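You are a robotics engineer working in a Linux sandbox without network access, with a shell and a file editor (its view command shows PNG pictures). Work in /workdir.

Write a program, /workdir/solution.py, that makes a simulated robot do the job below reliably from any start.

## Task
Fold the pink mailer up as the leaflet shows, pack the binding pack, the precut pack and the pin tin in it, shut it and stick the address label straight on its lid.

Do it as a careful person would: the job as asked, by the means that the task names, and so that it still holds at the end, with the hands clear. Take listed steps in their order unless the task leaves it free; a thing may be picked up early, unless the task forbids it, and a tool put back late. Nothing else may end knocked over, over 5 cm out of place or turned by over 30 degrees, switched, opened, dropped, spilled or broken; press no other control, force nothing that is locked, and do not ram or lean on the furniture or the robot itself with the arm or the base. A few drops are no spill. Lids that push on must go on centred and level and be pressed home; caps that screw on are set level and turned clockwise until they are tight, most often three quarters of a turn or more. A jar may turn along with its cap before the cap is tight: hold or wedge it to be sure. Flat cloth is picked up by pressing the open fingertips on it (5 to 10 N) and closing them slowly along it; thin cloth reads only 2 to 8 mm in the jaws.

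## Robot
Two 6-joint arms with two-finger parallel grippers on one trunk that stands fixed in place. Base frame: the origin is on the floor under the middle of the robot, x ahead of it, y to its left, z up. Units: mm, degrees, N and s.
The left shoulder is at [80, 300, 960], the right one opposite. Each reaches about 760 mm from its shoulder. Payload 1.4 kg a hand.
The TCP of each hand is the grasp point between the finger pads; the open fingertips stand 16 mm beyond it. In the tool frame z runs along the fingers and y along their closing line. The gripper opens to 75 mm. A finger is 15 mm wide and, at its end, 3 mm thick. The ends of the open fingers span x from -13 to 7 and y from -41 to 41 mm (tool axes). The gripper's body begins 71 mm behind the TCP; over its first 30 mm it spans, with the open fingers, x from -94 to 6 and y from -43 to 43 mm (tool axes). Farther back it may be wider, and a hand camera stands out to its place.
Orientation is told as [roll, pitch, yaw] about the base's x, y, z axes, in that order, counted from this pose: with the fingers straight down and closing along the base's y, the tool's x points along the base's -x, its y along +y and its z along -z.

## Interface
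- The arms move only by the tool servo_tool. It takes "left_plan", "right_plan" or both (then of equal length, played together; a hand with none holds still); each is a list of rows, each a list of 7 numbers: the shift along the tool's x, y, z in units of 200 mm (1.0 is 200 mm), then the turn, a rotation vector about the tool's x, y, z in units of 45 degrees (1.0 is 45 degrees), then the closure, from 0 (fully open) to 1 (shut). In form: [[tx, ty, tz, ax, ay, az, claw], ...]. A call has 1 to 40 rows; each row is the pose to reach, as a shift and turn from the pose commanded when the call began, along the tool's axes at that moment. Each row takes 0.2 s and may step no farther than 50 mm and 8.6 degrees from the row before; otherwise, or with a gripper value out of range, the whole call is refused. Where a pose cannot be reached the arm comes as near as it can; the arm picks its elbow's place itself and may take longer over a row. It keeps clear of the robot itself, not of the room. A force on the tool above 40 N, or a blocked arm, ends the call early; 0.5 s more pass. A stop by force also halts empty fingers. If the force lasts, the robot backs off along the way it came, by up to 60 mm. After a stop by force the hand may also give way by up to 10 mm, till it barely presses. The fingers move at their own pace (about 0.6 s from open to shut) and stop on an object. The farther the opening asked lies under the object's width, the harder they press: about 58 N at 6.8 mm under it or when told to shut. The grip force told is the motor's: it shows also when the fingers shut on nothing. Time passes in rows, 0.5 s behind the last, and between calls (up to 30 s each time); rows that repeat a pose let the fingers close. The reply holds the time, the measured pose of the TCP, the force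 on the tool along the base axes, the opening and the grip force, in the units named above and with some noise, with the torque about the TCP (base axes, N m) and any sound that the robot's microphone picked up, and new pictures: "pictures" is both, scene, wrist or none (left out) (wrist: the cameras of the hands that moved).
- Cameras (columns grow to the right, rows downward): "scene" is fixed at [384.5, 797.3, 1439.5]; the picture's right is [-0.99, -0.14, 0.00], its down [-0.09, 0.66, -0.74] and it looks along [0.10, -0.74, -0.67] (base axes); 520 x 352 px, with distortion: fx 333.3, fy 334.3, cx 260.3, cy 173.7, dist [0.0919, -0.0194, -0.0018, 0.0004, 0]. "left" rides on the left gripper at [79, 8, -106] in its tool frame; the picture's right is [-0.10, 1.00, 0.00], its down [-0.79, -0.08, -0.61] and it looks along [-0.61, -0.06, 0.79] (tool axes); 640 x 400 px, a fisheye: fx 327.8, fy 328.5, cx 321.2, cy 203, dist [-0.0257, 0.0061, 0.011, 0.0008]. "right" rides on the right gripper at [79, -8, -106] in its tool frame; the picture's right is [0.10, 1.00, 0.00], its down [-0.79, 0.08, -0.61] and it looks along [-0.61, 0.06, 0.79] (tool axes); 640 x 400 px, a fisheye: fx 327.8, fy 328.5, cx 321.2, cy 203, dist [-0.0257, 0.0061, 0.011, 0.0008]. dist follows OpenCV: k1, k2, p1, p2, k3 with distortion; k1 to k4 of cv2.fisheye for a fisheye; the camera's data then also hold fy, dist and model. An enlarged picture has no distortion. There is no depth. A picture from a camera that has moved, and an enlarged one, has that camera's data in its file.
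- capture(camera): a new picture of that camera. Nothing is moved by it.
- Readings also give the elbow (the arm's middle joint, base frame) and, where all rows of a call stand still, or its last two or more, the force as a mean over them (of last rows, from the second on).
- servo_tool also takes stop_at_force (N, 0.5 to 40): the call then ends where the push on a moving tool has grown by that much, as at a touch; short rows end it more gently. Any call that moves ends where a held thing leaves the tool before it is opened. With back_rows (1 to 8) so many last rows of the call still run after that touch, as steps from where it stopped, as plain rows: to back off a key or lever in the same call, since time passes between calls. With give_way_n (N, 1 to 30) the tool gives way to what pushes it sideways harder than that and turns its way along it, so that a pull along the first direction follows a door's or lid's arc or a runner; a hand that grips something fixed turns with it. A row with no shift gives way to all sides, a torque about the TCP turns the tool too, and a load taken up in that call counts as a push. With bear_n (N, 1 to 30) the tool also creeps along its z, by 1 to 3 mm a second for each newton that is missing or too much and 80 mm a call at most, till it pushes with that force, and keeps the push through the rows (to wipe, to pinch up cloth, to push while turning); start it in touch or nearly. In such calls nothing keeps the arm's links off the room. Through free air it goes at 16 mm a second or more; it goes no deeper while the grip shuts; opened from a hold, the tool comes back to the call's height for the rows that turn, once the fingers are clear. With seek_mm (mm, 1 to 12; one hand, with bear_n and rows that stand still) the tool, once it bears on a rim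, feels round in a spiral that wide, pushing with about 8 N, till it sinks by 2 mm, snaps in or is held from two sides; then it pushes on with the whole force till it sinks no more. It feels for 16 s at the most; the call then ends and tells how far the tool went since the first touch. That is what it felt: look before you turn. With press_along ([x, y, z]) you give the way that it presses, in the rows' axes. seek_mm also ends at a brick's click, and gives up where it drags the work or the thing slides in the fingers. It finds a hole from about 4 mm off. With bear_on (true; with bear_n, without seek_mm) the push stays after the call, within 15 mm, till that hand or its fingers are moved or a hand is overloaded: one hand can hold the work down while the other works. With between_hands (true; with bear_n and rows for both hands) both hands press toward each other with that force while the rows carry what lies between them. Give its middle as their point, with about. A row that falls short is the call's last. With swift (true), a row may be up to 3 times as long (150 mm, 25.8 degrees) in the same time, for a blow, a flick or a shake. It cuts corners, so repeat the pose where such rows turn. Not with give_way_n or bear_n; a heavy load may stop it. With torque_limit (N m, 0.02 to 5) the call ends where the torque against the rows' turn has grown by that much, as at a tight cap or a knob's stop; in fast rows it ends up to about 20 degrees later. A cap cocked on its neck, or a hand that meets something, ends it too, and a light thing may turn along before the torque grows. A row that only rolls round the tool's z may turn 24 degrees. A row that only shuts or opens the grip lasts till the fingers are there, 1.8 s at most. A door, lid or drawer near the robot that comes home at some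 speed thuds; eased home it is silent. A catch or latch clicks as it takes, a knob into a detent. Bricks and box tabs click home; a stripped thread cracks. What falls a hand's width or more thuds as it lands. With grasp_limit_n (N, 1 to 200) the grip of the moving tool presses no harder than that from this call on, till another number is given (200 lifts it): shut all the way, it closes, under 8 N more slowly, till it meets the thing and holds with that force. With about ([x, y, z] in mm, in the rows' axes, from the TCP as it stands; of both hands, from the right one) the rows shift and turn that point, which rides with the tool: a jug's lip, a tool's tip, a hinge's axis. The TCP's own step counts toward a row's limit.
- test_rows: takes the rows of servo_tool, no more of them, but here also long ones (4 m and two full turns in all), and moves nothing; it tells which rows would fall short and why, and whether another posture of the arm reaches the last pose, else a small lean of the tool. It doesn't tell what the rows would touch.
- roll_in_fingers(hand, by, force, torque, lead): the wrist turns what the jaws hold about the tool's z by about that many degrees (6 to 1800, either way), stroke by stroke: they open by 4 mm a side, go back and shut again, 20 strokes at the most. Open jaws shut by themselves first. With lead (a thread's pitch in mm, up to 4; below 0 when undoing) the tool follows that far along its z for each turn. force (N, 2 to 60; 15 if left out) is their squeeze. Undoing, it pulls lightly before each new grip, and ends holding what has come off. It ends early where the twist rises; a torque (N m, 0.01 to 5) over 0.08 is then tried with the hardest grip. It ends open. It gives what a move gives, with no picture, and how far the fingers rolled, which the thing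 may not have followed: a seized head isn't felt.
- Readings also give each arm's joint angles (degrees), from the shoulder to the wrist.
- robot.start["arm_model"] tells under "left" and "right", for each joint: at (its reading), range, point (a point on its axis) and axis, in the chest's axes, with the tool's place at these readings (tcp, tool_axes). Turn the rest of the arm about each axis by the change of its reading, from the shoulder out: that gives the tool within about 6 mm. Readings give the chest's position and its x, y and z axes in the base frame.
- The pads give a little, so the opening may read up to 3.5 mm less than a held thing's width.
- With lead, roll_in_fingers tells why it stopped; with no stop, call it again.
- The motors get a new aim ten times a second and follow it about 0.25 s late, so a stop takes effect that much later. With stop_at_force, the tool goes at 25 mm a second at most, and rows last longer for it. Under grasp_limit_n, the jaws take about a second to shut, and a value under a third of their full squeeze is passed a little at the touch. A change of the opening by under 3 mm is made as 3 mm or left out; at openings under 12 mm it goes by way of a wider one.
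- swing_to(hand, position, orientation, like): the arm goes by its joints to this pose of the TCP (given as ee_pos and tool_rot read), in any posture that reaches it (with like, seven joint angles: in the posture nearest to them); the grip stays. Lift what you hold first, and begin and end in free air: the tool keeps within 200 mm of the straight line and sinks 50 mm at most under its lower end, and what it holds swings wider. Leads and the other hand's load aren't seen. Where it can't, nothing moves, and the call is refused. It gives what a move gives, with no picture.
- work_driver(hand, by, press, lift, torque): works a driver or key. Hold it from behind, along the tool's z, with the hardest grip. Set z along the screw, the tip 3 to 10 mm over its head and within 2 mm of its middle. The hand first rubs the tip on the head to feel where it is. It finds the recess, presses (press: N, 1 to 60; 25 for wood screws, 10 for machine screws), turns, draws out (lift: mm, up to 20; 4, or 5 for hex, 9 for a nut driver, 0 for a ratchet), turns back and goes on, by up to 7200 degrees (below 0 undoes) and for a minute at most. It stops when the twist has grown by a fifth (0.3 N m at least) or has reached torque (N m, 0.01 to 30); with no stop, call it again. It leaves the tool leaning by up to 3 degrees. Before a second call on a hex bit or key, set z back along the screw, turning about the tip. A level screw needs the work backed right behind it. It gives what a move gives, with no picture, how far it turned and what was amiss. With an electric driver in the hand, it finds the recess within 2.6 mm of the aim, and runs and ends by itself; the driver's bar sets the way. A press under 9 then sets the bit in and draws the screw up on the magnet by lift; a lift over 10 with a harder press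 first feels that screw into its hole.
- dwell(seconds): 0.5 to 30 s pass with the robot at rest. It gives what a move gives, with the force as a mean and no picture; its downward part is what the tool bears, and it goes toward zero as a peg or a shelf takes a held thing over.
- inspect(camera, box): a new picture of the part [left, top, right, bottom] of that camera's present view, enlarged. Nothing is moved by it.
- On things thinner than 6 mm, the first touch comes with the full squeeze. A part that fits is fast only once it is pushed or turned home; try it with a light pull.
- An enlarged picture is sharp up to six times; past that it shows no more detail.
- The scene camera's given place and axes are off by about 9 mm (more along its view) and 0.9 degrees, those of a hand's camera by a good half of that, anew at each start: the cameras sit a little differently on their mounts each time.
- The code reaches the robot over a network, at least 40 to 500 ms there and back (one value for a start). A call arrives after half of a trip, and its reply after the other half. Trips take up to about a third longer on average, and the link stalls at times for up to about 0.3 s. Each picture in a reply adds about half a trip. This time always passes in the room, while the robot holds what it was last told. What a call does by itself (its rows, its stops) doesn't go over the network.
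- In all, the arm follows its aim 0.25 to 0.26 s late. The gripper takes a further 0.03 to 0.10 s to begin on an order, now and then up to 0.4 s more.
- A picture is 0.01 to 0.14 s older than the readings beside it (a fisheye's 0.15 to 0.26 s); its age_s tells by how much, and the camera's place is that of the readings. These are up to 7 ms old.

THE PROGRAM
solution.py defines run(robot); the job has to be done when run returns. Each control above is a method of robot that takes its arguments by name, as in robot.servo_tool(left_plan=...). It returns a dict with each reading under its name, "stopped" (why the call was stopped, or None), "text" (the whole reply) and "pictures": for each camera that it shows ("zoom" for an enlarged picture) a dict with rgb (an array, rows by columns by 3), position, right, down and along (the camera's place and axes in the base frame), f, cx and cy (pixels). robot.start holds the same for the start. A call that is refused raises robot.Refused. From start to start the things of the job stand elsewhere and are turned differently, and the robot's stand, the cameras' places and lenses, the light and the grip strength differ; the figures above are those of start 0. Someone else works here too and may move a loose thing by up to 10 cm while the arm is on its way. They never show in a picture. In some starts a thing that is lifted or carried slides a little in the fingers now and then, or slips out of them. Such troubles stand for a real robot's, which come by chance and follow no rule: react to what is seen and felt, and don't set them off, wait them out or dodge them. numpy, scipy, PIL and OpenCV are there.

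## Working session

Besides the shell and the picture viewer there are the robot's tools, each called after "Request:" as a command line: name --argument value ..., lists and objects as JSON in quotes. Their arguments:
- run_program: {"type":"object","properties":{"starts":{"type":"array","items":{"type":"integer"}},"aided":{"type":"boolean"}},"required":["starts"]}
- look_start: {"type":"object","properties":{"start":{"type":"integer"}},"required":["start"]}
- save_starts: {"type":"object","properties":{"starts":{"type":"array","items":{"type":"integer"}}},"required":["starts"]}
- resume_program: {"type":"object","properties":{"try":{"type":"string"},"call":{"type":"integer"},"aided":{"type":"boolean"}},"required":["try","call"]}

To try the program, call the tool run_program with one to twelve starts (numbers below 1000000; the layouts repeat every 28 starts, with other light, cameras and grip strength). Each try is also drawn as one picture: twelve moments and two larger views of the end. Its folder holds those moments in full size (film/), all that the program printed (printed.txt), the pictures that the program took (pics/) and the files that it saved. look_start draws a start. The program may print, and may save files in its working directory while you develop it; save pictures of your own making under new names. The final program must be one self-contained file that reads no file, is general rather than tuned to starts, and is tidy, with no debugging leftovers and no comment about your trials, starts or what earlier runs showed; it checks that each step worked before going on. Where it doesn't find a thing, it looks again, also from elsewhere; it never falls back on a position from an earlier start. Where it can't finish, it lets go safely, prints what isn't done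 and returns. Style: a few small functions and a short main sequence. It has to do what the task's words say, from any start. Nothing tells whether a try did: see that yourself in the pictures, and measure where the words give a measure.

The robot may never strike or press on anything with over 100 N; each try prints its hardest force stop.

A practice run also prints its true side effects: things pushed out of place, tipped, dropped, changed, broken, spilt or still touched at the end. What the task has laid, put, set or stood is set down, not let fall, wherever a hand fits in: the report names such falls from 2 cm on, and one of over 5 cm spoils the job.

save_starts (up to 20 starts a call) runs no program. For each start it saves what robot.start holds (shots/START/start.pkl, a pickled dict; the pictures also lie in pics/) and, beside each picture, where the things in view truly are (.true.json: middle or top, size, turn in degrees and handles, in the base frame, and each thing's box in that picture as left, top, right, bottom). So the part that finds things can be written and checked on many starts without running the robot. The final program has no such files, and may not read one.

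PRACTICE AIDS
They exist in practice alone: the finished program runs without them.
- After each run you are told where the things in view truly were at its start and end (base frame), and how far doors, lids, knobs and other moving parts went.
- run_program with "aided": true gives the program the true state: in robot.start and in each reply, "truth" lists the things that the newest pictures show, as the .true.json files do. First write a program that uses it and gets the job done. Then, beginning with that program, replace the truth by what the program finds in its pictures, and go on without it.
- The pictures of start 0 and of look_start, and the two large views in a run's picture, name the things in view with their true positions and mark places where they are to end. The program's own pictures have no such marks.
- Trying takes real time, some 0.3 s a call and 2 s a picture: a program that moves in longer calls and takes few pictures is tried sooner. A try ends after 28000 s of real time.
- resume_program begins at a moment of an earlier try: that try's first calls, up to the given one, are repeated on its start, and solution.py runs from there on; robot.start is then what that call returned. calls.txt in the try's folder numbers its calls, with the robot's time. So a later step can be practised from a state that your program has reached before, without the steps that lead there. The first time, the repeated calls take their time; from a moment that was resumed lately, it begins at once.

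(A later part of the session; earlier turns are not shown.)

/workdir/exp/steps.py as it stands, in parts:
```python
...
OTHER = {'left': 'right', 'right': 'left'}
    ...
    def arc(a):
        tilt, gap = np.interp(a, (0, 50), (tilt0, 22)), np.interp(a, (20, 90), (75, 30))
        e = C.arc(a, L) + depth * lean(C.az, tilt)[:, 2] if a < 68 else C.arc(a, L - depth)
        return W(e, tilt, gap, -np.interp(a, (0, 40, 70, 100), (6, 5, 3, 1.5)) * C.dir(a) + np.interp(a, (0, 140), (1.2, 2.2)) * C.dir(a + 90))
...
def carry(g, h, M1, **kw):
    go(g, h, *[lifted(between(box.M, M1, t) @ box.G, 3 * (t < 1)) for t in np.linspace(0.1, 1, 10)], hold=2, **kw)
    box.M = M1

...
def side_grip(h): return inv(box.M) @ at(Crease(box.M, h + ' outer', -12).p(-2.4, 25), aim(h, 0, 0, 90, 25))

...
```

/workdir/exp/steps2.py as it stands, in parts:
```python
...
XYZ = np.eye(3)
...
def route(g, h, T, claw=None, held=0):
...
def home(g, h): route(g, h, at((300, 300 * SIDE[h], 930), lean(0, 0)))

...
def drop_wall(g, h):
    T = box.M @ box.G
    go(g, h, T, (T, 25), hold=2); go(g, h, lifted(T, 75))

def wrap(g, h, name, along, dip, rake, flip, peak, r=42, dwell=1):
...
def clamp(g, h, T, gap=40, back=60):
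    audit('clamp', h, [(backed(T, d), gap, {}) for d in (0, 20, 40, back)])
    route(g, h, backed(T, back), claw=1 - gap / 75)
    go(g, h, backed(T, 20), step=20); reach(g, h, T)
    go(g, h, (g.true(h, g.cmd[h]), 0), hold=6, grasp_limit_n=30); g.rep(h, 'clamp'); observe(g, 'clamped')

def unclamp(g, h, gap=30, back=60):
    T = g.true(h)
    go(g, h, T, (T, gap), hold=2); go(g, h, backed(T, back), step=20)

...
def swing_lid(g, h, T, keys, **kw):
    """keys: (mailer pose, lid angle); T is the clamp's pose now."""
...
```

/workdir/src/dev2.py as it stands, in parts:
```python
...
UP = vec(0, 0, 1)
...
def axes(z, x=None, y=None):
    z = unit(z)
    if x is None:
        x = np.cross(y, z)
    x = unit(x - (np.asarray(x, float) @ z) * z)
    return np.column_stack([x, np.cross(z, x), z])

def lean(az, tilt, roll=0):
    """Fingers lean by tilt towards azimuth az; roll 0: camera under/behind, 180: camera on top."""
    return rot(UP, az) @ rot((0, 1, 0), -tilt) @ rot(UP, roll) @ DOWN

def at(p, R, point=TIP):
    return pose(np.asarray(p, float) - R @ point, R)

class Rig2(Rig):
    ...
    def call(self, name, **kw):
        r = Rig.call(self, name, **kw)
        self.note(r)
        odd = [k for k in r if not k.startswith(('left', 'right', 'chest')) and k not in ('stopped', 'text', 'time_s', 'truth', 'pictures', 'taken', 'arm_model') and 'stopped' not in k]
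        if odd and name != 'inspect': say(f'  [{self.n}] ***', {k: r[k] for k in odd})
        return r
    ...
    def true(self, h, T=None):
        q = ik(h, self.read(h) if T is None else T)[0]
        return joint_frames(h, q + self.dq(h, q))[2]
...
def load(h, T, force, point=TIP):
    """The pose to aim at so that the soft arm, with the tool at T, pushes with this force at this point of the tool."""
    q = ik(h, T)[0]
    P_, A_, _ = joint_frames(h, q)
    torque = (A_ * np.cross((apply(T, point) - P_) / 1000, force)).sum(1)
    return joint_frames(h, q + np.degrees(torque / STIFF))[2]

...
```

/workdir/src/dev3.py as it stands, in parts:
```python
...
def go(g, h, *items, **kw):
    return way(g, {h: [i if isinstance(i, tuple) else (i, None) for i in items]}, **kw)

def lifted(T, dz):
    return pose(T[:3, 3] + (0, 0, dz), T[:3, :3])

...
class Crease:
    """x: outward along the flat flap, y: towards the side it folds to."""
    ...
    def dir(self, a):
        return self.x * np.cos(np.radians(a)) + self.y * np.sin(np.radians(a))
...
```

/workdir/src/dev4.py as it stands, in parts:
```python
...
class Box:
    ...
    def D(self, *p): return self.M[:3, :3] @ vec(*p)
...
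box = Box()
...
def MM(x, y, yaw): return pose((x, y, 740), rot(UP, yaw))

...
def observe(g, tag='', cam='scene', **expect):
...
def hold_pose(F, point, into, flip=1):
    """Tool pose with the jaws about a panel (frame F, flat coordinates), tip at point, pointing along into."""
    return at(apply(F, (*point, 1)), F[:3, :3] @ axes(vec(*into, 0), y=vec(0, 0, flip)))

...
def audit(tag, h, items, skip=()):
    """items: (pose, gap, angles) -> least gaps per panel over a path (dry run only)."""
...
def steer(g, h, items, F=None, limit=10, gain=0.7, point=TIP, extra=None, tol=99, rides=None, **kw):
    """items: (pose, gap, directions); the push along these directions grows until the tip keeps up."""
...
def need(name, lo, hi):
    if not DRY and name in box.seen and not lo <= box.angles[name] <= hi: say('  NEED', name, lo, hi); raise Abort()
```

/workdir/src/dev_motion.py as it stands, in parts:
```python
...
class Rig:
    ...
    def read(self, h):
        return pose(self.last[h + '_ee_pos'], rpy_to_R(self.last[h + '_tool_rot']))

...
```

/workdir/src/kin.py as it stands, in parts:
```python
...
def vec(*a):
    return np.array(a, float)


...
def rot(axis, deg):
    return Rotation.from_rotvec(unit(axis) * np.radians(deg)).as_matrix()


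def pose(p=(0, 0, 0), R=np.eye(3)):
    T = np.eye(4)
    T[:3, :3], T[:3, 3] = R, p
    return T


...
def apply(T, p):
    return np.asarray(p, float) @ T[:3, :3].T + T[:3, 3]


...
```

```bash
cd /workdir && cat exp/steps.py exp/steps2.py exp/e27.py; cat tools/x.sh tools/o.sh
```

```text
EDGE = 300
OTHER = {'left': 'right', 'right': 'left'}
SPOTS = [(s * u, v) for s in (1, -1) for u, v in ((124, 0), (115, 86), (115, -86), (110, 185), (50, -90), (50, 180), (60, 0))]

def aim(h, az, tilt, roll, rake=0):
    return lean(box.yaw + 90 - SIDE[h] * (90 - az), tilt, SIDE[h] * roll) @ rot((0, 1, 0), -rake)

def spot(h, u, v, w):
    return box.W(-SIDE[h] * u, v, w)

def between(M0, M1, t, centre=(0, 0, 0)):
    turn = rotvec(M1[:3, :3] @ M0[:3, :3].T)[2]
    c0, c1 = apply(M0, centre), apply(M1, centre)
    return pose(c0 + (c1 - c0) * t, rot(UP, turn * t) @ M0[:3, :3]) @ pose(-np.array(centre, float))

def slide_step(g, M1):
    n = int(max(np.linalg.norm(apply(M1, p) - box.W(*p)) for p in ((-130, 0, 0), (130, 0, 0))) / 30) + 2
    Ms = [between(box.M, M1, t, (0, 55, 0)) for t in np.linspace(0, 1, n)]
    R = {h: lean(-25 * SIDE[h], -3, 0) for h in SIDE}
    kw = dict(bear_n=1.5, press_along=[float(v) for v in R['left'].T @ -UP])
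    tracks = [[apply(M, (*s, 0)) for M in Ms] for s in SPOTS]
    good = {h: [t for t in tracks if min(p[0] for p in t) > EDGE + 35 and min(ik(h, at(p, R[h]))[1] for p in (t[0], t[-1])) > 8] for h in SIDE}
    a, b = max(((a, b) for a in good['left'] for b in good['right']), key=lambda ab: min(p[1] - q[1] for p, q in zip(*ab)))
    track = {'left': a, 'right': b}
    p = {h: track[h][0].copy() for h in SIDE}
    for h in SIDE: g.ttravel(h, at(p[h] + 60 * UP, R[h]), claw=1)
    way(g, {h: [(at(p[h] + 15 * UP, R[h]), 0), (at(p[h], R[h]), 0)] for h in SIDE}, step=15)
    way(g, {h: [(at(p[h], R[h]), 0)] for h in SIDE}, hold=5, **kw)
    offset = {h: g.tip(h) - p[h] for h in SIDE}
    for k in range(1, n + 8):
        lag = {h: (track[h][min(k, n - 1)] + offset[h] - g.tip(h)) * (1, 1, 0) for h in SIDE}
        if k >= n and max(np.linalg.norm(e) for e in lag.values()) < 4: break
        p = {h: p[h] + lag[h] * min(0.8, 35 / np.linalg.norm(lag[h])) for h in SIDE}
        way(g, {h: [(at(p[h], R[h]), 0)] for h in SIDE}, step=4, hold=1, **kw)
    say('   calls', k, n, lag)
    way(g, {h: [(at(track[h][-1] + 5 * UP, R[h]), 0), (at(track[h][-1] + 70 * UP, R[h]), 0)] for h in SIDE}, step=15)
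    for h in SIDE: g.swing(h, lifted(g.cmd[h], 10))
    box.M = M1

def slide_to(g, goal, tol=15):
    for _ in range(6):
        c = vec(0, 55, 0)
        miss = max(np.linalg.norm(apply(goal, p) - box.W(*p)) for p in ((-100, -100, 0), (100, 100, 0)))
        if miss < tol: return
        slide_step(g, between(box.M, goal, min(1.08, 200 / miss), c)); observe(g, f'slid {miss:.0f}')

def front_wall(g, u=45, tilt0=12):
    H = at(spot('left', 50, 42, 3), aim('left', 0, 42, 0))
    press(g, 'left', H, 24); observe(g, 'held')
    h = 'right'; C = Crease(box.M, 'front', u); L = 61.3; depth = 75 * np.sin(np.radians(tilt0)) - 4
    def W(p, tilt, gap, F=(0, 0, 0)):
        R = lean(C.az, tilt, 90) @ rot((0, 1, 0), -15); e = low_point(R, gap)
        return load(h, at(p, R, e), vec(*F), e), gap
    g.ttravel(h, W(C.p(L + 6, 70), tilt0, 75)[0], claw=0)
    go(g, h, W(C.p(L + 6, -depth), tilt0, 75), step=12, hold=1)
    def arc(a):
        tilt, gap = np.interp(a, (0, 50), (tilt0, 22)), np.interp(a, (20, 90), (75, 30))
        e = C.arc(a, L) + depth * lean(C.az, tilt)[:, 2] if a < 68 else C.arc(a, L - depth)
        return W(e, tilt, gap, -np.interp(a, (0, 40, 70, 100), (6, 5, 3, 1.5)) * C.dir(a) + np.interp(a, (0, 140), (1.2, 2.2)) * C.dir(a + 90))
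    go(g, h, W(C.p(L, -depth), tilt0, 75, -6 * C.x), step=6, hold=1)
    go(g, h, *[arc(a) for a in range(0, 40, 2)]); observe(g, '40'); g.look('', [330, 110, 570, 260], h)
    go(g, h, *[arc(a) for a in range(40, 145, 4)], hold=1); observe(g, 'peak', front=138)
    g.call('dwell', seconds=30)
    go(g, h, *[W(C.arc(a, L - 12), 18, 30) for a in range(140, 69, -10)]); observe(g, 'free', front=85)
    T = hold_pose(box.F('front', front=88), (62, -90), (-np.sin(np.radians(25)), np.cos(np.radians(25))), -1)
    go(g, h, (T, 30), step=15, hold=1); go(g, h, (T, 0), hold=4); g.rep(h, 'grip'); audit('grip', h, [(T, 0, {})])
    unpress(g, 'left', H, 100); observe(g, 'gripped', front=88)
    box.G = inv(box.M) @ T

def carry(g, h, M1, **kw):
    go(g, h, *[lifted(between(box.M, M1, t) @ box.G, 3 * (t < 1)) for t in np.linspace(0.1, 1, 10)], hold=2, **kw)
    box.M = M1

def bearing(h, force=8):
    return load(h, box.M @ box.G, (0, 0, -force))

def tipped(h, roll, pitch, pivot=150):
    """The mailer's pose with the side of this hand and the back raised."""
    s = SIDE[h]
    return box.M @ about(vec(s * pivot, 0, 0), (0, s, 0), roll) @ about(vec(0, -58.5, 0), (1, 0, 0), pitch)

LID_GRIP = hold_pose(np.eye(4), (-55, 212), (np.cos(np.radians(13)), -np.sin(np.radians(13))), -1)
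def lid_hand(M, back, lid): return M @ panel_poses({'back': back, 'lid': lid})['lid'] @ LID_GRIP

def take_lid(g):
    h, o = 'left', 'right'
    M0 = box.M; up = tipped(h, 16, 5); T = lid_hand(up, 0, 0)
    g.ttravel(h, lifted(backed(T, 90), 60), claw=0.3)
    go(g, o, up @ box.G, step=10, hold=2); observe(g, 'tipped'); box.M = M0
    go(g, h, backed(T, 90), T, step=20, hold=1)
    go(g, h, (T, 0), hold=4); g.rep(h, 'lid grip')

def back_wall(g, peak=166):
    h, o = 'left', 'right'; M0 = box.M
    ts = np.linspace(0.1, 1, 10)
    Ms = [tipped(h, 16 * (1 - t * t), 5 * (1 - t)) for t in ts]
    way(g, {h: [(lid_hand(M, 35 * t, 5 * t), 0) for M, t in zip(Ms, ts)], o: [(M @ box.G, 0) for M in Ms]})
    go(g, o, bearing(o, 12), step=10); observe(g, 'raised', back=50); box.M = M0
    D = [box.D(0, 1, 0), UP]; f = None
    for keys in ([(45, 0), (55, -10)], [(65, -22), (75, -35)], [(90, -50), (105, -60), (120, -68), (135, -74)], [(150, -80), (peak - 6, -84), (peak, -86)]):
        f = steer(g, h, [(lid_hand(M0, b, l), 0, D) for b, l in keys], f, tol=6); observe(g, str(keys[-1])); box.M = M0
    g.call('dwell', seconds=30)
    steer(g, h, [(lid_hand(M0, b, l), 0, D) for b, l in [(150, -72), (130, -56), (110, -40), (97, -25)]], tol=6); observe(g, 'back'); box.M = M0
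    T = lid_hand(M0, 92, -30)
    go(g, h, T, (T, 50), hold=2); go(g, h, backed(T, 100)); observe(g, 'free', back=88, lid=-33); need('back', 80, 100)

def ear(g, h, wall, peak=150, r=40, dwell=0):
    name = f'{h} {wall} ear'
    C = Crease(box.M, name, {'front': -58.5 - 32, 'back': 58.5 + 16}[wall], box.angles)
    def R(a):
        if wall == 'back': return aim(h, *(vec(-8, 50, 80) + vec(45, -5, 25) * max(a, 0) / 150))
        return aim(h, -12, 45, 15)
    def T(a, behind=5): return at(C.arc(a, r, behind), R(a))
    a0 = box.angles.get(name, 0)
    start = at(C.arc(a0, r + 8, 22) if a0 < 30 else C.arc(a0, r, 14), R(a0)); entry = [backed(start, 60), start]
    angles = np.linspace(a0, peak, int((peak - a0) / 17) + 2)
    leave = [T(peak - 30), T(100), T(65), backed(T(65), 70)]
    audit(name, h, [(backed(entry[1], d), 0, {}) for d in (0, 30, 60, 90)]); audit(name, h, [(T(a), 0, {name: a}) for a in angles])
    g.ttravel(h, lifted(entry[0], 40), claw=1)
    go(g, h, *entry, step=20); M0 = box.M
    steer(g, h, [(T(a), 0, [C.dir(a + 90)]) for a in (*angles, peak)], limit=4); observe(g, name); box.M = M0
    for _ in range(dwell): g.call('dwell', seconds=30)
    go(g, h, *leave, lifted(leave[-1], 40)); observe(g, 'free', **{name: 85}); box.M = M0; need(name, 65, 100)

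def chain_pose(h, C, outer, top, r, tilt, rake, gap, lead):
    p = C.arc(outer, 62) + 4.7 * C.dir(outer + top / 2) + r * C.dir(outer + top) - 1.5 * C.dir(outer + top + 90)
    R = aim(h, 0, tilt, 90, rake); e = vec(1, -SIDE[h] * (gap / 2 + lead), 18)
    return at(p, R, e), gap, [C.dir(outer + top + 90), C.dir(outer + top)]

def under_chain(g, h):
    o = OTHER[h]; M0 = box.M
    C = Crease(M0, h + ' outer', -12)
    under = at(C.p(107, 6), aim(h, 0, 50, 90))
    outside = at(C.p(150, 12), aim(h, 0, 50, 90))
    g.ttravel(h, lifted(outside, 80), claw=1)
    go(g, h, outside, step=20)
    go(g, o, tipped(h, 8, 2, 150 if h == 'left' else 93) @ box.G, step=10, hold=2); observe(g, 'tipped'); box.M = M0
    go(g, h, under, step=15)
    way(g, {h: [chain_pose(h, C, 14, 3, 42, 50, 0, 0, 3)[:2], chain_pose(h, C, 26, 10, 41, 50, 3, 0, 3)[:2]], o: [(M0 @ box.G, 0), (bearing(o), 0)]}, step=10); observe(g, 'lifted'); box.M = M0

def roll_chain(g, h):
    M0 = box.M; C = Crease(M0, h + ' outer', -12)
    keys = np.array([(45, 20, 38, 50, 5, 0, 3), (90, 45, 33, 40, 20, 10, 3), (90, 90, 40, 15, 25, 58, 1.5), (90, 130, 47, 5, 25, 54, 0), (90, 165, 53, 2, 25, 26, 0)], float)
    f = None; least = []
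    for a, b in zip(keys, keys[1:]):
        ks = [a + (b - a) * t for t in (0.25, 0.5, 0.75, 1)]
        path = [chain_pose(h, C, *k) for k in ks]
        least += [(*p[:2], {h + ' outer': k[0], h + ' top': k[1] / 2, h + ' inner': k[1] / 2}) for p, k in zip(path, ks)]
        f = steer(g, h, path, f, limit=4, step=12); observe(g, str(b[:2])); box.M = M0
    audit('side wall', h, least)
    T = lambda z: at(C.p(-2.4, z), aim(h, 0, 0, 90, 25))
    go(g, h, (T(18), 0), hold=6, grasp_limit_n=5); g.rep(h, 'pinch')
    for F in (8, 12, 15):
        r = go(g, h, (load(h, T(12), (0, 0, -F)), 0), step=4, hold=3)
        if 'click' in r.get('heard', ''): break
    observe(g, 'pinched', **{h + ' outer': 90, h + ' top': 90, h + ' inner': 90}); need(h + ' top', 83, 97)
    go(g, h, (T(10), 0), (T(10), 20), (T(25), 20), hold=1)
    return T(25)

def side_grip(h): return inv(box.M) @ at(Crease(box.M, h + ' outer', -12).p(-2.4, 25), aim(h, 0, 0, 90, 25))

def side_wall(g, h):
    under_chain(g, h)
    return roll_chain(g, h)
from scipy.spatial import cKDTree
XYZ = np.eye(3)
def reach(g, h, T, gap=None, tol=2):
    return steer(g, h, [(T, gap, XYZ)], None, limit=3, tol=tol, hold=1)

def panel_points(name):
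    poly = np.array(PANELS[name][3], np.float32); lo, hi = poly.min(0), poly.max(0)
    P = [(u, v, 1) for u in np.linspace(lo[0], hi[0], int((hi[0] - lo[0]) / 12) + 2) for v in np.linspace(lo[1], hi[1], int((hi[1] - lo[1]) / 12) + 2) if cv2.pointPolygonTest(poly, (u, v), True) > -3]
    return np.array(P)
CLOUD = {n: panel_points(n) for n in PANELS}

def route(g, h, T, claw=None, held=0):
    tree = cKDTree(np.vstack([apply(box.M @ P, CLOUD[n]) for n, P in panel_poses(box.angles).items()]))
    other = g.true(OTHER[h], g.cmd[OTHER[h]])
    gap = 75 * (1 - min(g.claw[h], g.claw[h] if claw is None else claw))
    def room(T):
        c = np.vstack([spheres(h, T), apply(T, [(0, s * gap / 2, z) for s in (1, -1) for z in (10, -25)] + [(-45, 0, -35), (0, 0, 10)])])
        r = np.concatenate([SPH[:, 3], (9, 14, 9, 14, 20, held)])
        return min((tree.query(c)[0] - r).min(), (c[:, 2] - r).min() - 740, stand_gap(h, T), arm_gap(*((T, other) if h == 'left' else (other, T))))
    def least(qs):
        return min(room(joint_frames(h, a + (b - a) * t)[2]) for a, b in zip(qs, qs[1:]) for t in np.linspace(0, 1, int(np.abs(b - a).max() / 4) + 2))
    T0 = g.true(h, g.cmd[h]); q0, q1 = ik(h, T0)[0], ik(h, T)[0]
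    want = min(room(T0), room(T), 25) - 3
    def drawn(q, k): return q + k * vec(0, -22, 8, 10, 0, 0)
    options = [[], [drawn(q0, 1), drawn(q1, 1)], [drawn(q0, 1)], [drawn(q1, 1)], [drawn(q0, 2), drawn(q1, 2)], [drawn(q0, 3), drawn(q1, 3)]]
    best = (-99, None)
    for via in options:
        via = [np.clip(q, Q_LOW + 8, Q_HIGH - 8) for q in via]
        m = least([q0, *via, q1])
        if m > best[0]: best = (m, via)
        if m >= want: break
    if best[0] < want: say('   route', h, 'room', int(best[0]), 'want', int(want), 'via', len(best[1]))
    g.ttravel(h, *[joint_frames(h, q)[2] for q in best[1]], T, claw=claw)

def pack(g, h, name, width, across, slot, place_az, rake):
    t = g.parts[name]; p = vec(*t['centre'][:2], 747)
    az0 = np.degrees(np.arctan2(p[1] - 300 * SIDE[h], p[0] - 60))
    az = min((t['yaw'] + a for a in across), key=lambda a: abs((a - az0 + 180) % 360 - 180))
    T = at(p, lean(az, rake)); P = at(box.W(*slot, 8), lean(box.yaw + place_az, rake))
    route(g, h, lifted(backed(T, 30), 40), claw=0)
    go(g, h, lifted(T, 25), step=25); reach(g, h, T)
    go(g, h, (g.true(h, g.cmd[h]), 0), hold=6, grasp_limit_n=12); g.rep(h, 'grip ' + name)
    go(g, h, lifted(T, 20), lifted(backed(T, 30), 40), step=20)
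    route(g, h, lifted(P, 95), held=40)
    audit(name, h, [(lifted(P, d), width + 5, {}) for d in (0, 20, 40)])
    reach(g, h, lifted(P, 25)); reach(g, h, P); g.rep(h, 'set')
    go(g, h, (g.true(h, g.cmd[h]), width + 6), hold=2)
    go(g, h, lifted(P, 100), step=20); observe(g, name)
    if not DRY:
        g.call('capture', camera=h); t = g.parts[name]; say('   ', apply(inv(box.M), t['centre']), t['yaw'] - box.yaw, t['tilt'])

def home(g, h): route(g, h, at((300, 300 * SIDE[h], 930), lean(0, 0)))

def hold_wall(g, h):
    box.G = side_grip(h); T = box.M @ box.G
    route(g, h, lifted(T, 70), claw=1 - 28 / 75)
    go(g, h, lifted(T, 45)); reach(g, h, T)
    go(g, h, (g.true(h, g.cmd[h]), 0), hold=6, grasp_limit_n=20); g.rep(h, 'hold')

def drop_wall(g, h):
    T = box.M @ box.G
    go(g, h, T, (T, 25), hold=2); go(g, h, lifted(T, 75))

def wrap(g, h, name, along, dip, rake, flip, peak, r=42, dwell=1):
    C = Crease(box.M, name, along, box.angles); M0 = box.M
    side = flip * -SIDE[h]
    R = axes(-C.dir(dip), y=side * C.dir(dip + 90)) @ rot((0, 1, 0), rake)
    def T(a, slack, r=r, behind=3):
        p = C.arc(a, r, behind); gap = float(np.clip((p - C.o) @ C.dir(dip + 90) + 1 + slack, 20, 74))
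        return at(p, R, vec(1, side * gap / 2, 18)), gap
    angles = [*np.arange(0, peak - 10, 15), peak]
    path = [T(a, np.interp(a, (dip + 100, peak), (28, 0)), behind=np.interp(a, (0, 90), (6, 1))) for a in angles]
    entry = [T(-25, 28, r + 45), T(-25, 28)]
    audit(name, h, [(*p, {}) for p in entry]); audit(name, h, [(*p, {name: a}) for p, a in zip(path, angles)])
    route(g, h, entry[0][0], claw=1 - entry[0][1] / 75)
    go(g, h, *entry, step=20)
    f = None; rides = OTHER[h], g.true(OTHER[h])
    for k in range(0, len(path), 3):
        f = steer(g, h, [(*p, [C.dir(a + 90), C.dir(a)]) for p, a in zip(path[k:k + 3], angles[k:k + 3])], f, limit=4, rides=rides, tol=5); observe(g, f'{name} {angles[k:k + 3][-1]}'); box.M = M0
    for _ in range(dwell): g.call('dwell', seconds=30)
    leave = [T(peak - 20, 25), T(110, 28), T(85, 28)]
    go(g, h, *leave, (backed(leave[-1][0], 55), 74), step=15); observe(g, 'free', **{name: 90})

def clamp(g, h, T, gap=40, back=60):
    audit('clamp', h, [(backed(T, d), gap, {}) for d in (0, 20, 40, back)])
    route(g, h, backed(T, back), claw=1 - gap / 75)
    go(g, h, backed(T, 20), step=20); reach(g, h, T)
    go(g, h, (g.true(h, g.cmd[h]), 0), hold=6, grasp_limit_n=30); g.rep(h, 'clamp'); observe(g, 'clamped')

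def unclamp(g, h, gap=30, back=60):
    T = g.true(h)
    go(g, h, T, (T, gap), hold=2); go(g, h, backed(T, back), step=20)

def corner(h, rake=28):
    s = -SIDE[h]; a = np.radians(rake)
    return hold_pose(box.F('lid'), (s * 48, 224), (-s * np.cos(a), -np.sin(a)), s)

def swing_lid(g, h, T, keys, **kw):
    """keys: (mailer pose, lid angle); T is the clamp's pose now."""
    G = inv(box.F('lid')) @ T; path = []; M0, l0 = box.M, box.angles['lid']
    for M, l in keys:
        path += [between(M0, M, t) @ panel_poses({**box.angles, 'lid': l0 + (l - l0) * t})['lid'] @ G for t in np.linspace(0.2, 1, 5)]
        M0, l0 = M, l
    go(g, h, *path, step=15, hold=1); reach(g, h, path[-1], tol=3)
    box.M = M0; box.angles['lid'] = l0
    return path[-1]
RESUME = (50, 445)
def main(g):
    box.G = side_grip('left'); carry(g, 'left', MM(400, 0, -60)); drop_wall(g, 'left'); observe(g, 'carried')
    T = corner('left'); clamp(g, 'left', T); M = MM(420, 0, -90)
    swing_lid(g, 'left', T, [(box.M, -10), (M, 25), (M, -10)]); observe(g, 'raised')
    wrap(g, 'right', 'right wing', 190, 20, 22, 1, 156)
    unclamp(g, 'left'); observe(g, 'free')
    clamp(g, 'right', corner('right'))
    wrap(g, 'left', 'left wing', 190, 20, 22, 1, 156)
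#!/bin/bash
# build solution.py from the dev parts + experiment(s), and dry-run it
cd /workdir; tools/mk.sh src/kin.py src/cam.py src/blank.py src/dev_geo.py src/dev_motion.py src/dev2.py src/dev3.py src/dev4.py "$@"
mkdir -p /tmp/dry; cd /tmp/dry; python3 /workdir/tools/dry.py "$@" 2>&1 | cut -c1-260 | tail -40
#!/bin/bash
# show out.txt of the last run and build the montage
cd /workdir; R=$(ls -dt runs/* | head -1); cut -c1-260 $R/out.txt | tail -60; rm -f view/a.png; python3 tools/lp.py $R "$@"
```

```bash
cd /workdir && cat > exp/e28.py <<'EOF'
RESUME = (51, 513)
def tuck_pose(C, a, r, dip, rake, slack, behind=1):
    R = axes(-C.dir(dip), y=C.dir(dip + 90)) @ rot((0, 1, 0), rake)
    t = np.radians(a - dip)
    gap = float(np.clip(r * np.sin(t) + 2 + max(0, r * np.cos(t) * np.tan(np.radians(dip))) + slack, 20, 74))
    return at(C.arc(a, r, behind), R, vec(1, gap / 2, 18)), gap

def main(g):
    observe(g, 'start')
    a = np.radians(12)
    swing_lid(g, 'right', g.true('right'), [(box.M, 3)]); observe(g, 'lid')
    clamp(g, 'left', hold_pose(box.F('left wing'), (-117, 180), (np.cos(a), -np.sin(a)), -1), gap=30)
    unclamp(g, 'right'); observe(g, 'unclamped')
    h = 'right'; M0 = box.M
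    C = Crease(box.M, 'tuck', 42, box.angles)
    angles = [0, 15, 30, 45, 60, 75, 90, 100, 112]
    path = [tuck_pose(C, a, np.interp(a, (0, 90), (42, 34)), 0, -35, np.interp(a, (85, 112), (25, 0)), np.interp(a, (0, 90), (6, 1))) for a in angles]
    entry = [tuck_pose(C, -25, 90, 0, -35, 28), tuck_pose(C, -25, 42, 0, -35, 28)]
    audit('tuck', h, [(*p, {}) for p in entry]); audit('tuck', h, [(*p, {'tuck': a}) for p, a in zip(path, angles)])
    route(g, h, entry[0][0], claw=1 - entry[0][1] / 75)
    go(g, h, *entry, step=20)
    f = None; rides = OTHER[h], g.true(OTHER[h])
    for k in range(0, len(path), 3):
        f = steer(g, h, [(*p, [C.dir(a + 90), C.dir(a)]) for p, a in zip(path[k:k + 3], angles[k:k + 3])], f, limit=4, rides=rides, tol=4); observe(g, f'tuck {angles[k:k + 3][-1]}', tuck=112); box.M = M0
    unclamp(g, 'left', back=50); go(g, 'left', lifted(g.true('left', g.cmd['left']), 30)); home(g, 'left'); observe(g, 'left off'); box.M = M0
    l0 = box.angles['lid']; f = None
    for keys in ((15, 30), (42, 52), (58, 63, 68)):
        items = []
        for l in keys:
            C = Crease(M0, 'tuck', 42, {**box.angles, 'lid': l}); t = (l - l0) / (68 - l0)
            items.append((*tuck_pose(C, 112, 33, -20 * t, -35 + 15 * t, 0), XYZ))
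            audit(f'lid {l}', h, [(*items[-1][:2], {'lid': l, 'tuck': 112})])
        f = steer(g, h, items, f, limit=5, tol=3); observe(g, f'lid {l}', lid=l); box.M = M0
    items = []
    for l, tilt, gap, back in ((70, 40, 45, 12), (74, 25, 55, 14), (80, 10, 55, 16), (86, 0, 50, 16), (90, 0, 50, 16)):
        p = apply(box.F('lid', lid=l), (42, 235.1 - back, -0.5))
        R = axes(rot(box.D(1, 0, 0), tilt) @ -UP, y=-box.D(0, 1, 0) * np.cos(np.radians(tilt)) - UP * np.sin(np.radians(tilt))) @ rot((0, 1, 0), -15)
        e = vec(1, -gap / 2, 18)
        audit(f'shut {l}', h, [(at(p, R, e), gap, {'lid': l, 'tuck': 100})])
        f = steer(g, h, [(at(p, R, e), gap, XYZ)], f, limit=8, point=e, tol=3); observe(g, f'shut {l}', lid=l); box.M = M0
    for F in (8, 12, 16):
        go(g, h, (load(h, at(p, R, e), (0, 0, -F), e), gap), hold=2); observe(g, f'press {F}'); box.M = M0
    go(g, h, at(p, R, e), at(p + 60 * UP, R, e), step=15); observe(g, 'off')
    g.call('dwell', seconds=30); observe(g, 'later')
EOF
tools/x.sh exp/steps.py exp/steps2.py exp/e28.py
```

```text
   audit clamp left {}
   audit tuck right {'tuck': (9, 8)}
   audit tuck right {'tuck': (0, 8), 'lid': (0, 10)}
  UNREACH right [ 23.   56.8  13.8  91.2  59.4 -61.9] -7.96042638921557
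ABORT
```

```bash
cd /workdir && cat /tmp/t2.py; cat tools/tune.py; cat tools/design.py
```

```text
exec(open('/workdir/tools/tune.py').read())
exec(open('/workdir/exp/steps2.py').read())
for M in (MM(420,0,-90),MM(450,0,-95)):
  box.M=M;print('M',M[:2,3],round(box.yaw))
  for SD in (1,-1):
    def build(x):
        rho,lid,u,dip,rake,s,rake2,dip2=x;out=[]
        A={**WALLS,'lid':lid,'left wing':90,'right wing':90}
        H=hold_pose(box.F('left wing',**A),(-85-32,s),(np.cos(np.radians(rho)),-np.sin(np.radians(rho))),-1)
        for l,a,r,d,k,ex in ((lid,-10,42,dip,rake,25),(lid,30,42,dip,rake,25),(lid,70,36,dip,rake,25),(lid,90,33,dip,rake,20),(lid,110,32,dip,rake,0),(35,110,32,(dip+dip2)/2,(rake+rake2)/2,0),(68,110,32,dip2,rake2,0)):
            B={**A,'lid':l,'tuck':max(a,0)};C=Crease(M,'tuck',u,B)
            R=axes(-C.dir(d),y=SD*C.dir(d+90))@rot((0,1,0),k)
            gap=max(r*np.sin(np.radians(a-d))+2+ex+max(0,r*np.cos(np.radians(a-d))*np.tan(np.radians(d))),20)
            T=at(C.arc(a,r,2),R,vec(1,SD*gap/2,18))
            out.append(dict(h='right',T=T,gap=gap,M=M,angles=B,skip=['tuck','lid'],other=H if l==lid else None))
            if l==lid: out.append(dict(h='left',T=H,gap=2,M=M,angles=B,skip=['left wing']))
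        return out
    print(SD,end=' ');tune(build,[5,5,20,-3,-20*SD,175,-20*SD,-25],[-15,-10,0,-15,-35,165,-35,-35],[25,12,45,0,35,185,35,-20],n=70)
# exec this; tune(build, x0, lo, hi): build(x) -> list of dict(h,T,gap,M,angles,free=[panels the finger ends may touch],other=T of other hand)
import sys,pickle,glob
for f in ['kin','cam','blank','dev_geo','dev_motion']: exec(open(f'/workdir/src/{f}.py').read())
for f in ['dev2','dev3','dev4']: exec(open(f'/workdir/src/{f}.py').read().replace("open('out.txt', 'w')","sys.stdout"))
exec(open('/workdir/exp/steps.py').read())
def margins(items):
    m={}
    def put(k,v): m[k]=min(m.get(k,99),v)
    for it in items:
        h,T=it['h'],it['T']; q,mg=ik(h,T); put('ik%d'%(np.argmin(np.minimum(q-Q_LOW,Q_HIGH-q))+1),mg); put('stand',stand_gap(h,T)-10)
        if it.get('other') is not None: put('arms',arm_gap(*((T,it['other']) if h=='left' else (it['other'],T)))-10)
        for k,(e,r) in card_gaps(h,T,it.get('gap',0),it['M'],it['angles'],30).items():
            if k in it.get('skip',()): continue
            put(k,r+6 if k in it.get('free',()) else min(r,e+8))
    return m
def tune(build,x0,lo,hi,n=300,cap=22,seed=0):
    rng=np.random.default_rng(seed);lo,hi=np.array(lo,float),np.array(hi,float)
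    def score(x):
        v=np.minimum(np.array(list(margins(build(x)).values()),float),cap);return -np.log(np.exp(-v/4).sum()-len(v)*np.exp(-cap/4)+np.exp(-cap/4))*4
    x=np.array(x0,float);s=score(x)
    for i in range(n):
        y=np.clip(x+(hi-lo)*rng.normal(size=len(x))*0.25*(1-i/n+0.08)*(rng.random(len(x))<0.5),lo,hi);t=score(y)
        if t>s: x,s=y,t
    print(np.round(x),round(s,1),{k:int(v) for k,v in margins(build(x)).items() if v<cap});return x
def G_front(M,h='right'):
    s=-SIDE[h];return hold_pose(M@panel_poses({'front':88})['front'],(62*s,-90),(-s*np.sin(np.radians(25)),np.cos(np.radians(25))),-s)
WALLS={'front':90,'back':90}
for s in SIDE: WALLS.update({f'{s} {k}':90 for k in ('outer','top','inner','front ear','back ear')})
def wall_grip(h,v=-12): return at(Crease(box.M, h + ' outer', v).p(-2.4, 25), aim(h, 0, 0, 90, 25))
import sys
for f in ['kin','cam','blank','dev_geo']: exec(open(f'/workdir/src/{f}.py').read())
np.set_printoptions(precision=0,suppress=True,linewidth=200)
TIP=vec(1,0,18);UP=vec(0,0,1)
def lean(az,tilt,roll=0): return rot(UP,az)@rot((0,1,0),-tilt)@rot(UP,roll)@DOWN
def at(p,R,point=TIP): return pose(np.asarray(p,float)-R@point,R)
def MM(x,y,yaw): return pose((x,y,740),rot(UP,yaw))
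def check(tag,M,angles,**hands):
    s=tag+': '
    for h,(T,gap) in hands.items():
        q,m=ik(h,T); s+=f'\n   {h} m={m:.0f} q={q} stand={stand_gap(h,T):.0f} {card_gaps(h,T,gap,M,angles)}'
    if len(hands)==2: s+=f'\n   arms={arm_gap(hands["left"][0],hands["right"][0]):.0f}'
    print(s)
```

```bash
cd /workdir && python3 - <<'EOF'
import re
s=open('exp/e28.py').read()
s=s.replace("entry = [tuck_pose(C, -25, 90, 0, -35, 28), tuck_pose(C, -25, 42, 0, -35, 28)]","e0 = tuck_pose(C, -20, 42, 0, -35, 28); entry = [(pose(box.D(70, 0, 0)) @ e0[0], e0[1]), e0]")
open('exp/e28.py','w').write(s)
EOF
tools/x.sh exp/steps.py exp/steps2.py exp/e28.py
```

```text
   audit clamp left {}
   audit tuck right {'tuck': (6, 6)}
   audit tuck right {'tuck': (0, 8), 'lid': (0, 10)}
   !! [540] line [25, 52, 33] left ik 5 q=[  0. -17. 113.  83.  91.  -1.]
   audit lid 15 right {'lid': (0, 9), 'tuck': (0, 9)}
   audit lid 30 right {'lid': (0, 9), 'tuck': (0, 9)}
   audit lid 42 right {'lid': (0, 9), 'tuck': (0, 9)}
   audit lid 52 right {'lid': (0, 9), 'tuck': (0, 9)}
   audit lid 58 right {'lid': (0, 9), 'tuck': (0, 9)}
   audit lid 63 right {'lid': (0, 10), 'tuck': (0, 10)}
   audit lid 68 right {'lid': (0, 10), 'tuck': (0, 10)}
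   audit shut 70 right {'lid': (0, 19), 'tuck': (6, 19)}
   audit shut 74 right {'lid': (0, 23)}
   audit shut 80 right {'lid': (0, 28)}
   audit shut 86 right {'lid': (0, 29)}
   audit shut 90 right {'lid': (0, 29)}
```

Request:
resume_program --try "051_start19" --call 513 --aided true

```text
start 19: the program ran to its end; ended at 1116 s after 76 calls; force stops 0; side effects: none; picture: runs/052_start19/film.png
truly, at the start (base frame, mm): pink mailer middle [411.0, 90.0, 741.0], turned -89.0 degrees; binding pack middle [485.0, -311.0, 748.0], turned 176.0 degrees; pink mailer inside top [415.0, 90.0, 742.0], turned -89.0 degrees; precut pack middle [427.0, 412.0, 748.0], turned -58.0 degrees; pin tin middle [625.0, 305.0, 748.0], turned 48.0 degrees; address label middle [595.0, -123.0, 815.0], turned -109.0 degrees; pink mailer left front ear middle [321.0, 205.0, 741.0], turned to -0.0 degrees (shut 90.0, open 0.0); pink mailer right front ear middle [324.0, -28.0, 741.0], turned to -0.0 degrees (shut 90.0, open 0.0); pink mailer left outer wall middle [409.0, 214.0, 741.0], turned to -0.0 degrees (shut 90.0, open 0.0); pink mailer left wall top middle [409.0, 247.0, 741.0], turned to 0.0 degrees (shut 90.0, open 0.0); pink mailer right wall top middle [413.0, -68.0, 741.0], turned to 0.0 degrees (shut 90.0, open 0.0); pink mailer right inner wall middle [413.0, -101.0, 741.0], turned to 0.0 degrees (shut 90.0, open 0.0); pink mailer front wall middle [321.0, 88.0, 741.0], turned to 0.0 degrees (shut 90.0, open 0.0); pink mailer right outer wall middle [412.0, -35.0, 741.0], turned to -0.0 degrees (shut 90.0, open 0.0); pink mailer left inner wall middle [408.0, 280.0, 741.0], turned to 0.0 degrees (shut 90.0, open 0.0); pink mailer left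 back ear middle [497.0, 208.0, 741.0], turned to 0.0 degrees (shut 90.0, open 0.0)
truly, at the end (base frame, mm): pink mailer middle [368.0, 18.0, 741.0], turned -120.0 degrees; binding pack middle [370.0, 4.0, 750.0], turned 150.0 degrees; pink mailer inside top [372.0, 16.0, 742.0], turned -120.0 degrees; precut pack middle [394.0, 62.0, 750.0], turned 150.0 degrees; pin tin middle [343.0, -34.0, 750.0], turned -28.0 degrees; address label middle [595.0, -123.0, 815.0], turned -109.0 degrees; pink mailer right lid wing middle [322.0, -53.0, 815.0], turned to 91.3 degrees (shut 90.0, open 0.0); pink mailer lid middle [376.0, 14.0, 834.0], turned to 56.3 degrees (shut 90.0, open 0.0); pink mailer right wall top middle [323.0, -61.0, 803.0], turned to 88.4 degrees (shut 90.0, open 0.0); pink mailer tuck flap middle [313.0, 49.0, 879.0], turned to 0.6 degrees (shut 90.0, open 0.0); pink mailer right inner wall middle [325.0, -59.0, 773.0], turned to 91.3 degrees (shut 90.0, open 0.0); pink mailer right outer wall middle [322.0, -63.0, 772.0], turned to 89.6 degrees (shut 90.0, open 0.0); pink mailer right back ear middle [351.0, -77.0, 770.0], turned to 89.5 degrees (shut 90.0, open 0.0); pink mailer back wall middle [419.0, -10.0, 772.0], turned to 91.2 degrees (shut 90.0, open 0.0); pink mailer front wall middle [317.0, 47.0, 772.0], turned to 89.5 degrees (shut 90.0, open 0.0); pink mailer left lid wing middle [405.0, 92.0, 815.0], turned to 97.8 degrees (shut 90.0, open 0.0)
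truly, parts that move: pink mailer left front ear turns from 90 (shut) to 0 (open) degrees: -0 at the start, -0 to 89.5 on the way, 89.5 at the end; pink mailer right front ear turns from 90 (shut) to 0 (open) degrees: -0 at the start, -0 to -0 on the way, -0 at the end; pink mailer left outer wall turns from 90 (shut) to 0 (open) degrees: -0 at the start, -0 to 89.7 on the way, 89.6 at the end; pink mailer left wall top turns from 90 (shut) to 0 (open) degrees: 0 at the start, 0 to 88.2 on the way, 87.9 at the end; pink mailer right wall top turns from 90 (shut) to 0 (open) degrees: 0 at the start, 0 to 88.7 on the way, 88.4 at the end; pink mailer right inner wall turns from 90 (shut) to 0 (open) degrees: 0 at the start, 0 to 91.7 on the way, 91.3 at the end; pink mailer front wall turns from 90 (shut) to 0 (open) degrees: 0 at the start, 0 to 89.5 on the way, 89.5 at the end; pink mailer right outer wall turns from 90 (shut) to 0 (open) degrees: -0 at the start, -0 to 89.6 on the way, 89.6 at the end
```

```bash
cd /workdir && tools/o.sh 5 0.5
```

```text
[514] start [417, 1, 741] -91 tilt 0 rw=91 lid=-6 lw=98
[517] lid [418, 1, 741] -91 tilt 0 rw=91 lw=98 e[-0.4  0.2  0.6] f[-0.1 -0.1  0.1]
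[523] clamp left tip [444.3  83.  861.9] aim [444.5  81.  861.2] F [-0.7, 0.2, 0.0] gap 1.2 []
[524] clamped [418, 1, 741] -91 tilt 0 rw=91 lw=99 e[ 0.6 -0.4 -0.6] f[ 0.7 -0.1 -0.4]
[527] unclamped [418, 1, 741] -91 tilt 0 rw=91 lw=98
[534] tuck 30 [408, 8, 741] -98 tilt 0 rw=91 tuck=4 lw=106 e[ 3.3 -1.8] f[0.5 0.4]
[540] tuck 75 [397, 19, 741] -107 tilt 0 rw=91 tuck=6 lw=115 e[0.1 0.2] f[0.4 0.6]
[544] tuck 112 [394, 22, 741] -110 tilt 0 rw=91 tuck=6 lw=117 e[-2.  -0.5] f[-0.3  0.7]
[551] left off [394, 22, 741] -109 tilt 0 rw=91 lid=4 lw=98
[555] lid 30 [394, 22, 741] -109 tilt 0 rw=91 lid=30 lw=98 e[-0.6 -0.6  0.3] f[-1.  -0.7  1. ]
[561] lid 52 [394, 22, 741] -109 tilt 0 rw=91 lid=55 lw=98 e[-1.2 -0.7 -0.6] f[-0.4 -0.3 -1.4]
[565] lid 68 [393, 22, 741] -110 tilt 0 rw=91 lid=87 lw=98 e[ 0.7 -0.6  0.1] f[-0.3 -0.9 -1.3]
[570] shut 70 [378, 15, 741] -115 tilt 0 rw=91 lid=88 lw=98 e[2.1 2.1 2.1] f[-1.3  0.4  0.1]
[573] shut 74 [370, 19, 741] -119 tilt 0 rw=91 lid=84 lw=98 e[ 1.  -2.2 -0.6] f[ 0.2  0.2 -1.4]
[575] shut 80 [370, 19, 741] -119 tilt 0 rw=91 lid=81 lw=98 e[-0.9 -0.7 -0. ] f[ 0.   0.1 -1.1]
[577] shut 86 [370, 19, 741] -119 tilt 0 rw=91 lid=81 lw=98 e[ 0.8 -0.1  0.2] f[ 0.1  0.  -1.1]
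[579] shut 90 [370, 19, 741] -119 tilt 0 rw=91 lid=85 lw=98 e[ 0.6 -0.1 -1.7] f[ 0.4  0.2 -1.8]
[581] press 8 [369, 18, 741] -119 tilt 0 rw=91 lid=88 lw=98
[583] press 12 [369, 18, 741] -119 tilt 0 rw=91 lid=88 lw=98
[585] press 16 [369, 18, 741] -119 tilt 0 rw=91 lid=88 lw=98
[587] off [368, 18, 741] -120 tilt 0 rw=91 lid=56 lw=98
[589] later [368, 18, 741] -120 tilt 0 rw=91 lid=56 lw=98
21 (1470, 1000)
```

View /workdir/view/a.png

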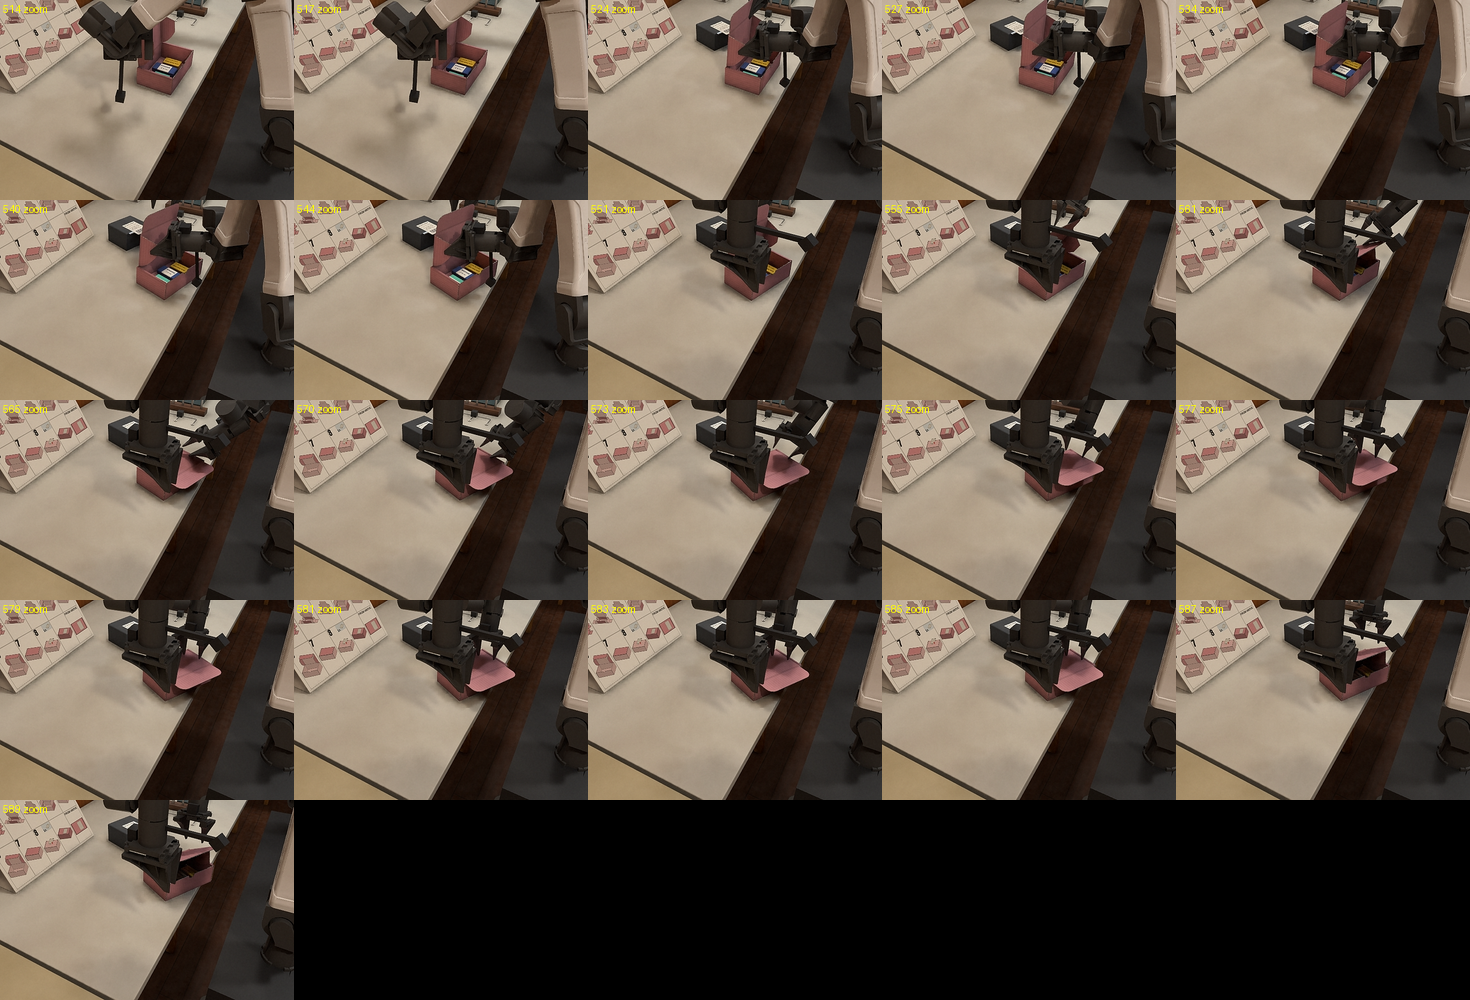

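```bash
cd /workdir
cat > exp/steps3.py <<'EOF'
def tuck_pose(C, a, r, dip, rake, slack, behind=1):
    R = axes(-C.dir(dip), y=C.dir(dip + 90)) @ rot((0, 1, 0), rake)
    t = np.radians(a - dip)
    gap = float(np.clip(r * np.sin(t) + 2 + max(0, r * np.cos(t) * np.tan(np.radians(dip))) + slack, 20 if a < 90 else 0, 74))
    return at(C.arc(a, r, behind), R, vec(1, gap / 2, 18)), gap

def fold_tuck(g, peak=140, h='right'):
    M0 = box.M; C = Crease(box.M, 'tuck', 42, box.angles)
    angles = [0, 15, 30, 45, 60, 75, 90, 105, 120, 130, peak]
    path = [tuck_pose(C, a, np.interp(a, (0, 90), (42, 36)), 0, -35, np.interp(a, (100, 130), (22, 0)), np.interp(a, (0, 90), (6, 1))) for a in angles]
    e0 = tuck_pose(C, -20, 42, 0, -35, 28); entry = [(pose(box.D(70, 0, 0)) @ e0[0], e0[1]), e0]
    audit('tuck', h, [(*p, {}) for p in entry]); audit('tuck', h, [(*p, {'tuck': a}) for p, a in zip(path, angles)])
    route(g, h, entry[0][0], claw=1 - entry[0][1] / 75)
    go(g, h, *entry, step=20)
    f = None; rides = OTHER[h], g.true(OTHER[h])
    for k in range(0, len(path), 3):
        f = steer(g, h, [(*p, [C.dir(a + 90), C.dir(a)]) for p, a in zip(path[k:k + 3], angles[k:k + 3])], f, limit=6, rides=rides, tol=4); observe(g, f'tuck {angles[k:k + 3][-1]}', tuck=peak); box.M = M0
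    need('tuck', 110, 180)

def shut(g, h='right'):
    M0 = box.M; l0 = box.angles['lid']; f = None
    for keys in ((15, 30), (42, 52), (58, 63, 68)):
        items = []
        for l in keys:
            C = Crease(M0, 'tuck', 42, {**box.angles, 'lid': l}); t = (l - l0) / (68 - l0)
            items.append((*tuck_pose(C, 140 - 25 * t, 36 - 3 * t, -20 * t, -35 + 15 * t, 0), XYZ))
            audit(f'lid {l}', h, [(*items[-1][:2], {'lid': l, 'tuck': 140 - 25 * t})])
        f = steer(g, h, items, f, limit=5, tol=3); observe(g, f'lid {l}', lid=l); box.M = M0
    for l, tilt, gap, back in ((70, 44, 40, 12), (73, 34, 48, 14), (76, 22, 55, 14), (80, 10, 55, 16), (86, 0, 50, 16), (90, 0, 50, 16)):
        p = apply(box.F('lid', lid=l), (42, 235.1 - back, -0.5))
        R = axes(rot(box.D(1, 0, 0), tilt) @ -UP, y=-box.D(0, 1, 0) * np.cos(np.radians(tilt)) - UP * np.sin(np.radians(tilt))) @ rot((0, 1, 0), -15)
        e = vec(1, -gap / 2, 18)
        f = steer(g, h, [(at(p, R, e), gap, XYZ)], f, limit=8, point=e, tol=3); observe(g, f'shut {l}', lid=l); box.M = M0
    for F in (8, 14):
        go(g, h, (load(h, at(p, R, e), (0, 0, -F), e), gap), hold=2); observe(g, f'press {F}'); box.M = M0
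    go(g, h, at(p, R, e), at(p + 60 * UP, R, e), step=15); observe(g, 'off')
    g.call('dwell', seconds=30); observe(g, 'later')
EOF
cat > exp/e29.py <<'EOF'
RESUME = (50, 445)
def main(g):
    box.G = side_grip('left'); carry(g, 'left', MM(400, 0, -60)); drop_wall(g, 'left'); observe(g, 'carried')
    a = np.radians(20)
    T = hold_pose(box.F('lid'), (-58, 200), (np.cos(a), -np.sin(a)), -1); clamp(g, 'left', T, back=95); M = MM(420, 0, -90)
    swing_lid(g, 'left', T, [(box.M, -10), (M, 25), (M, -5)]); observe(g, 'raised')
    wrap(g, 'right', 'right wing', 190, 20, 22, 1, 156)
    fold_tuck(g)
    unclamp(g, 'left', back=95); observe(g, 'free')
    wrap(g, 'left', 'left wing', 190, 20, 22, 1, 156)
    route(g, 'left', at((330, 330, 930), lean(0, 0)))
    shut(g)
EOF
tools/x.sh exp/steps.py exp/steps2.py exp/steps3.py exp/e29.py
```

```text
   audit clamp left {'left wing': (18, 6)}
   audit right wing right {'right wing': (4, 4)}
   audit right wing right {'right wing': (0, 0), 'lid': (0, 0), 'tuck': (6, 1)}
   audit tuck right {'tuck': (4, 5)}
   audit tuck right {'tuck': (0, 0), 'lid': (0, 0)}
  UNREACH right [ 14.   62.6  13.8  99.7  54.7 -72.9] -11.740739821422608
ABORT
```

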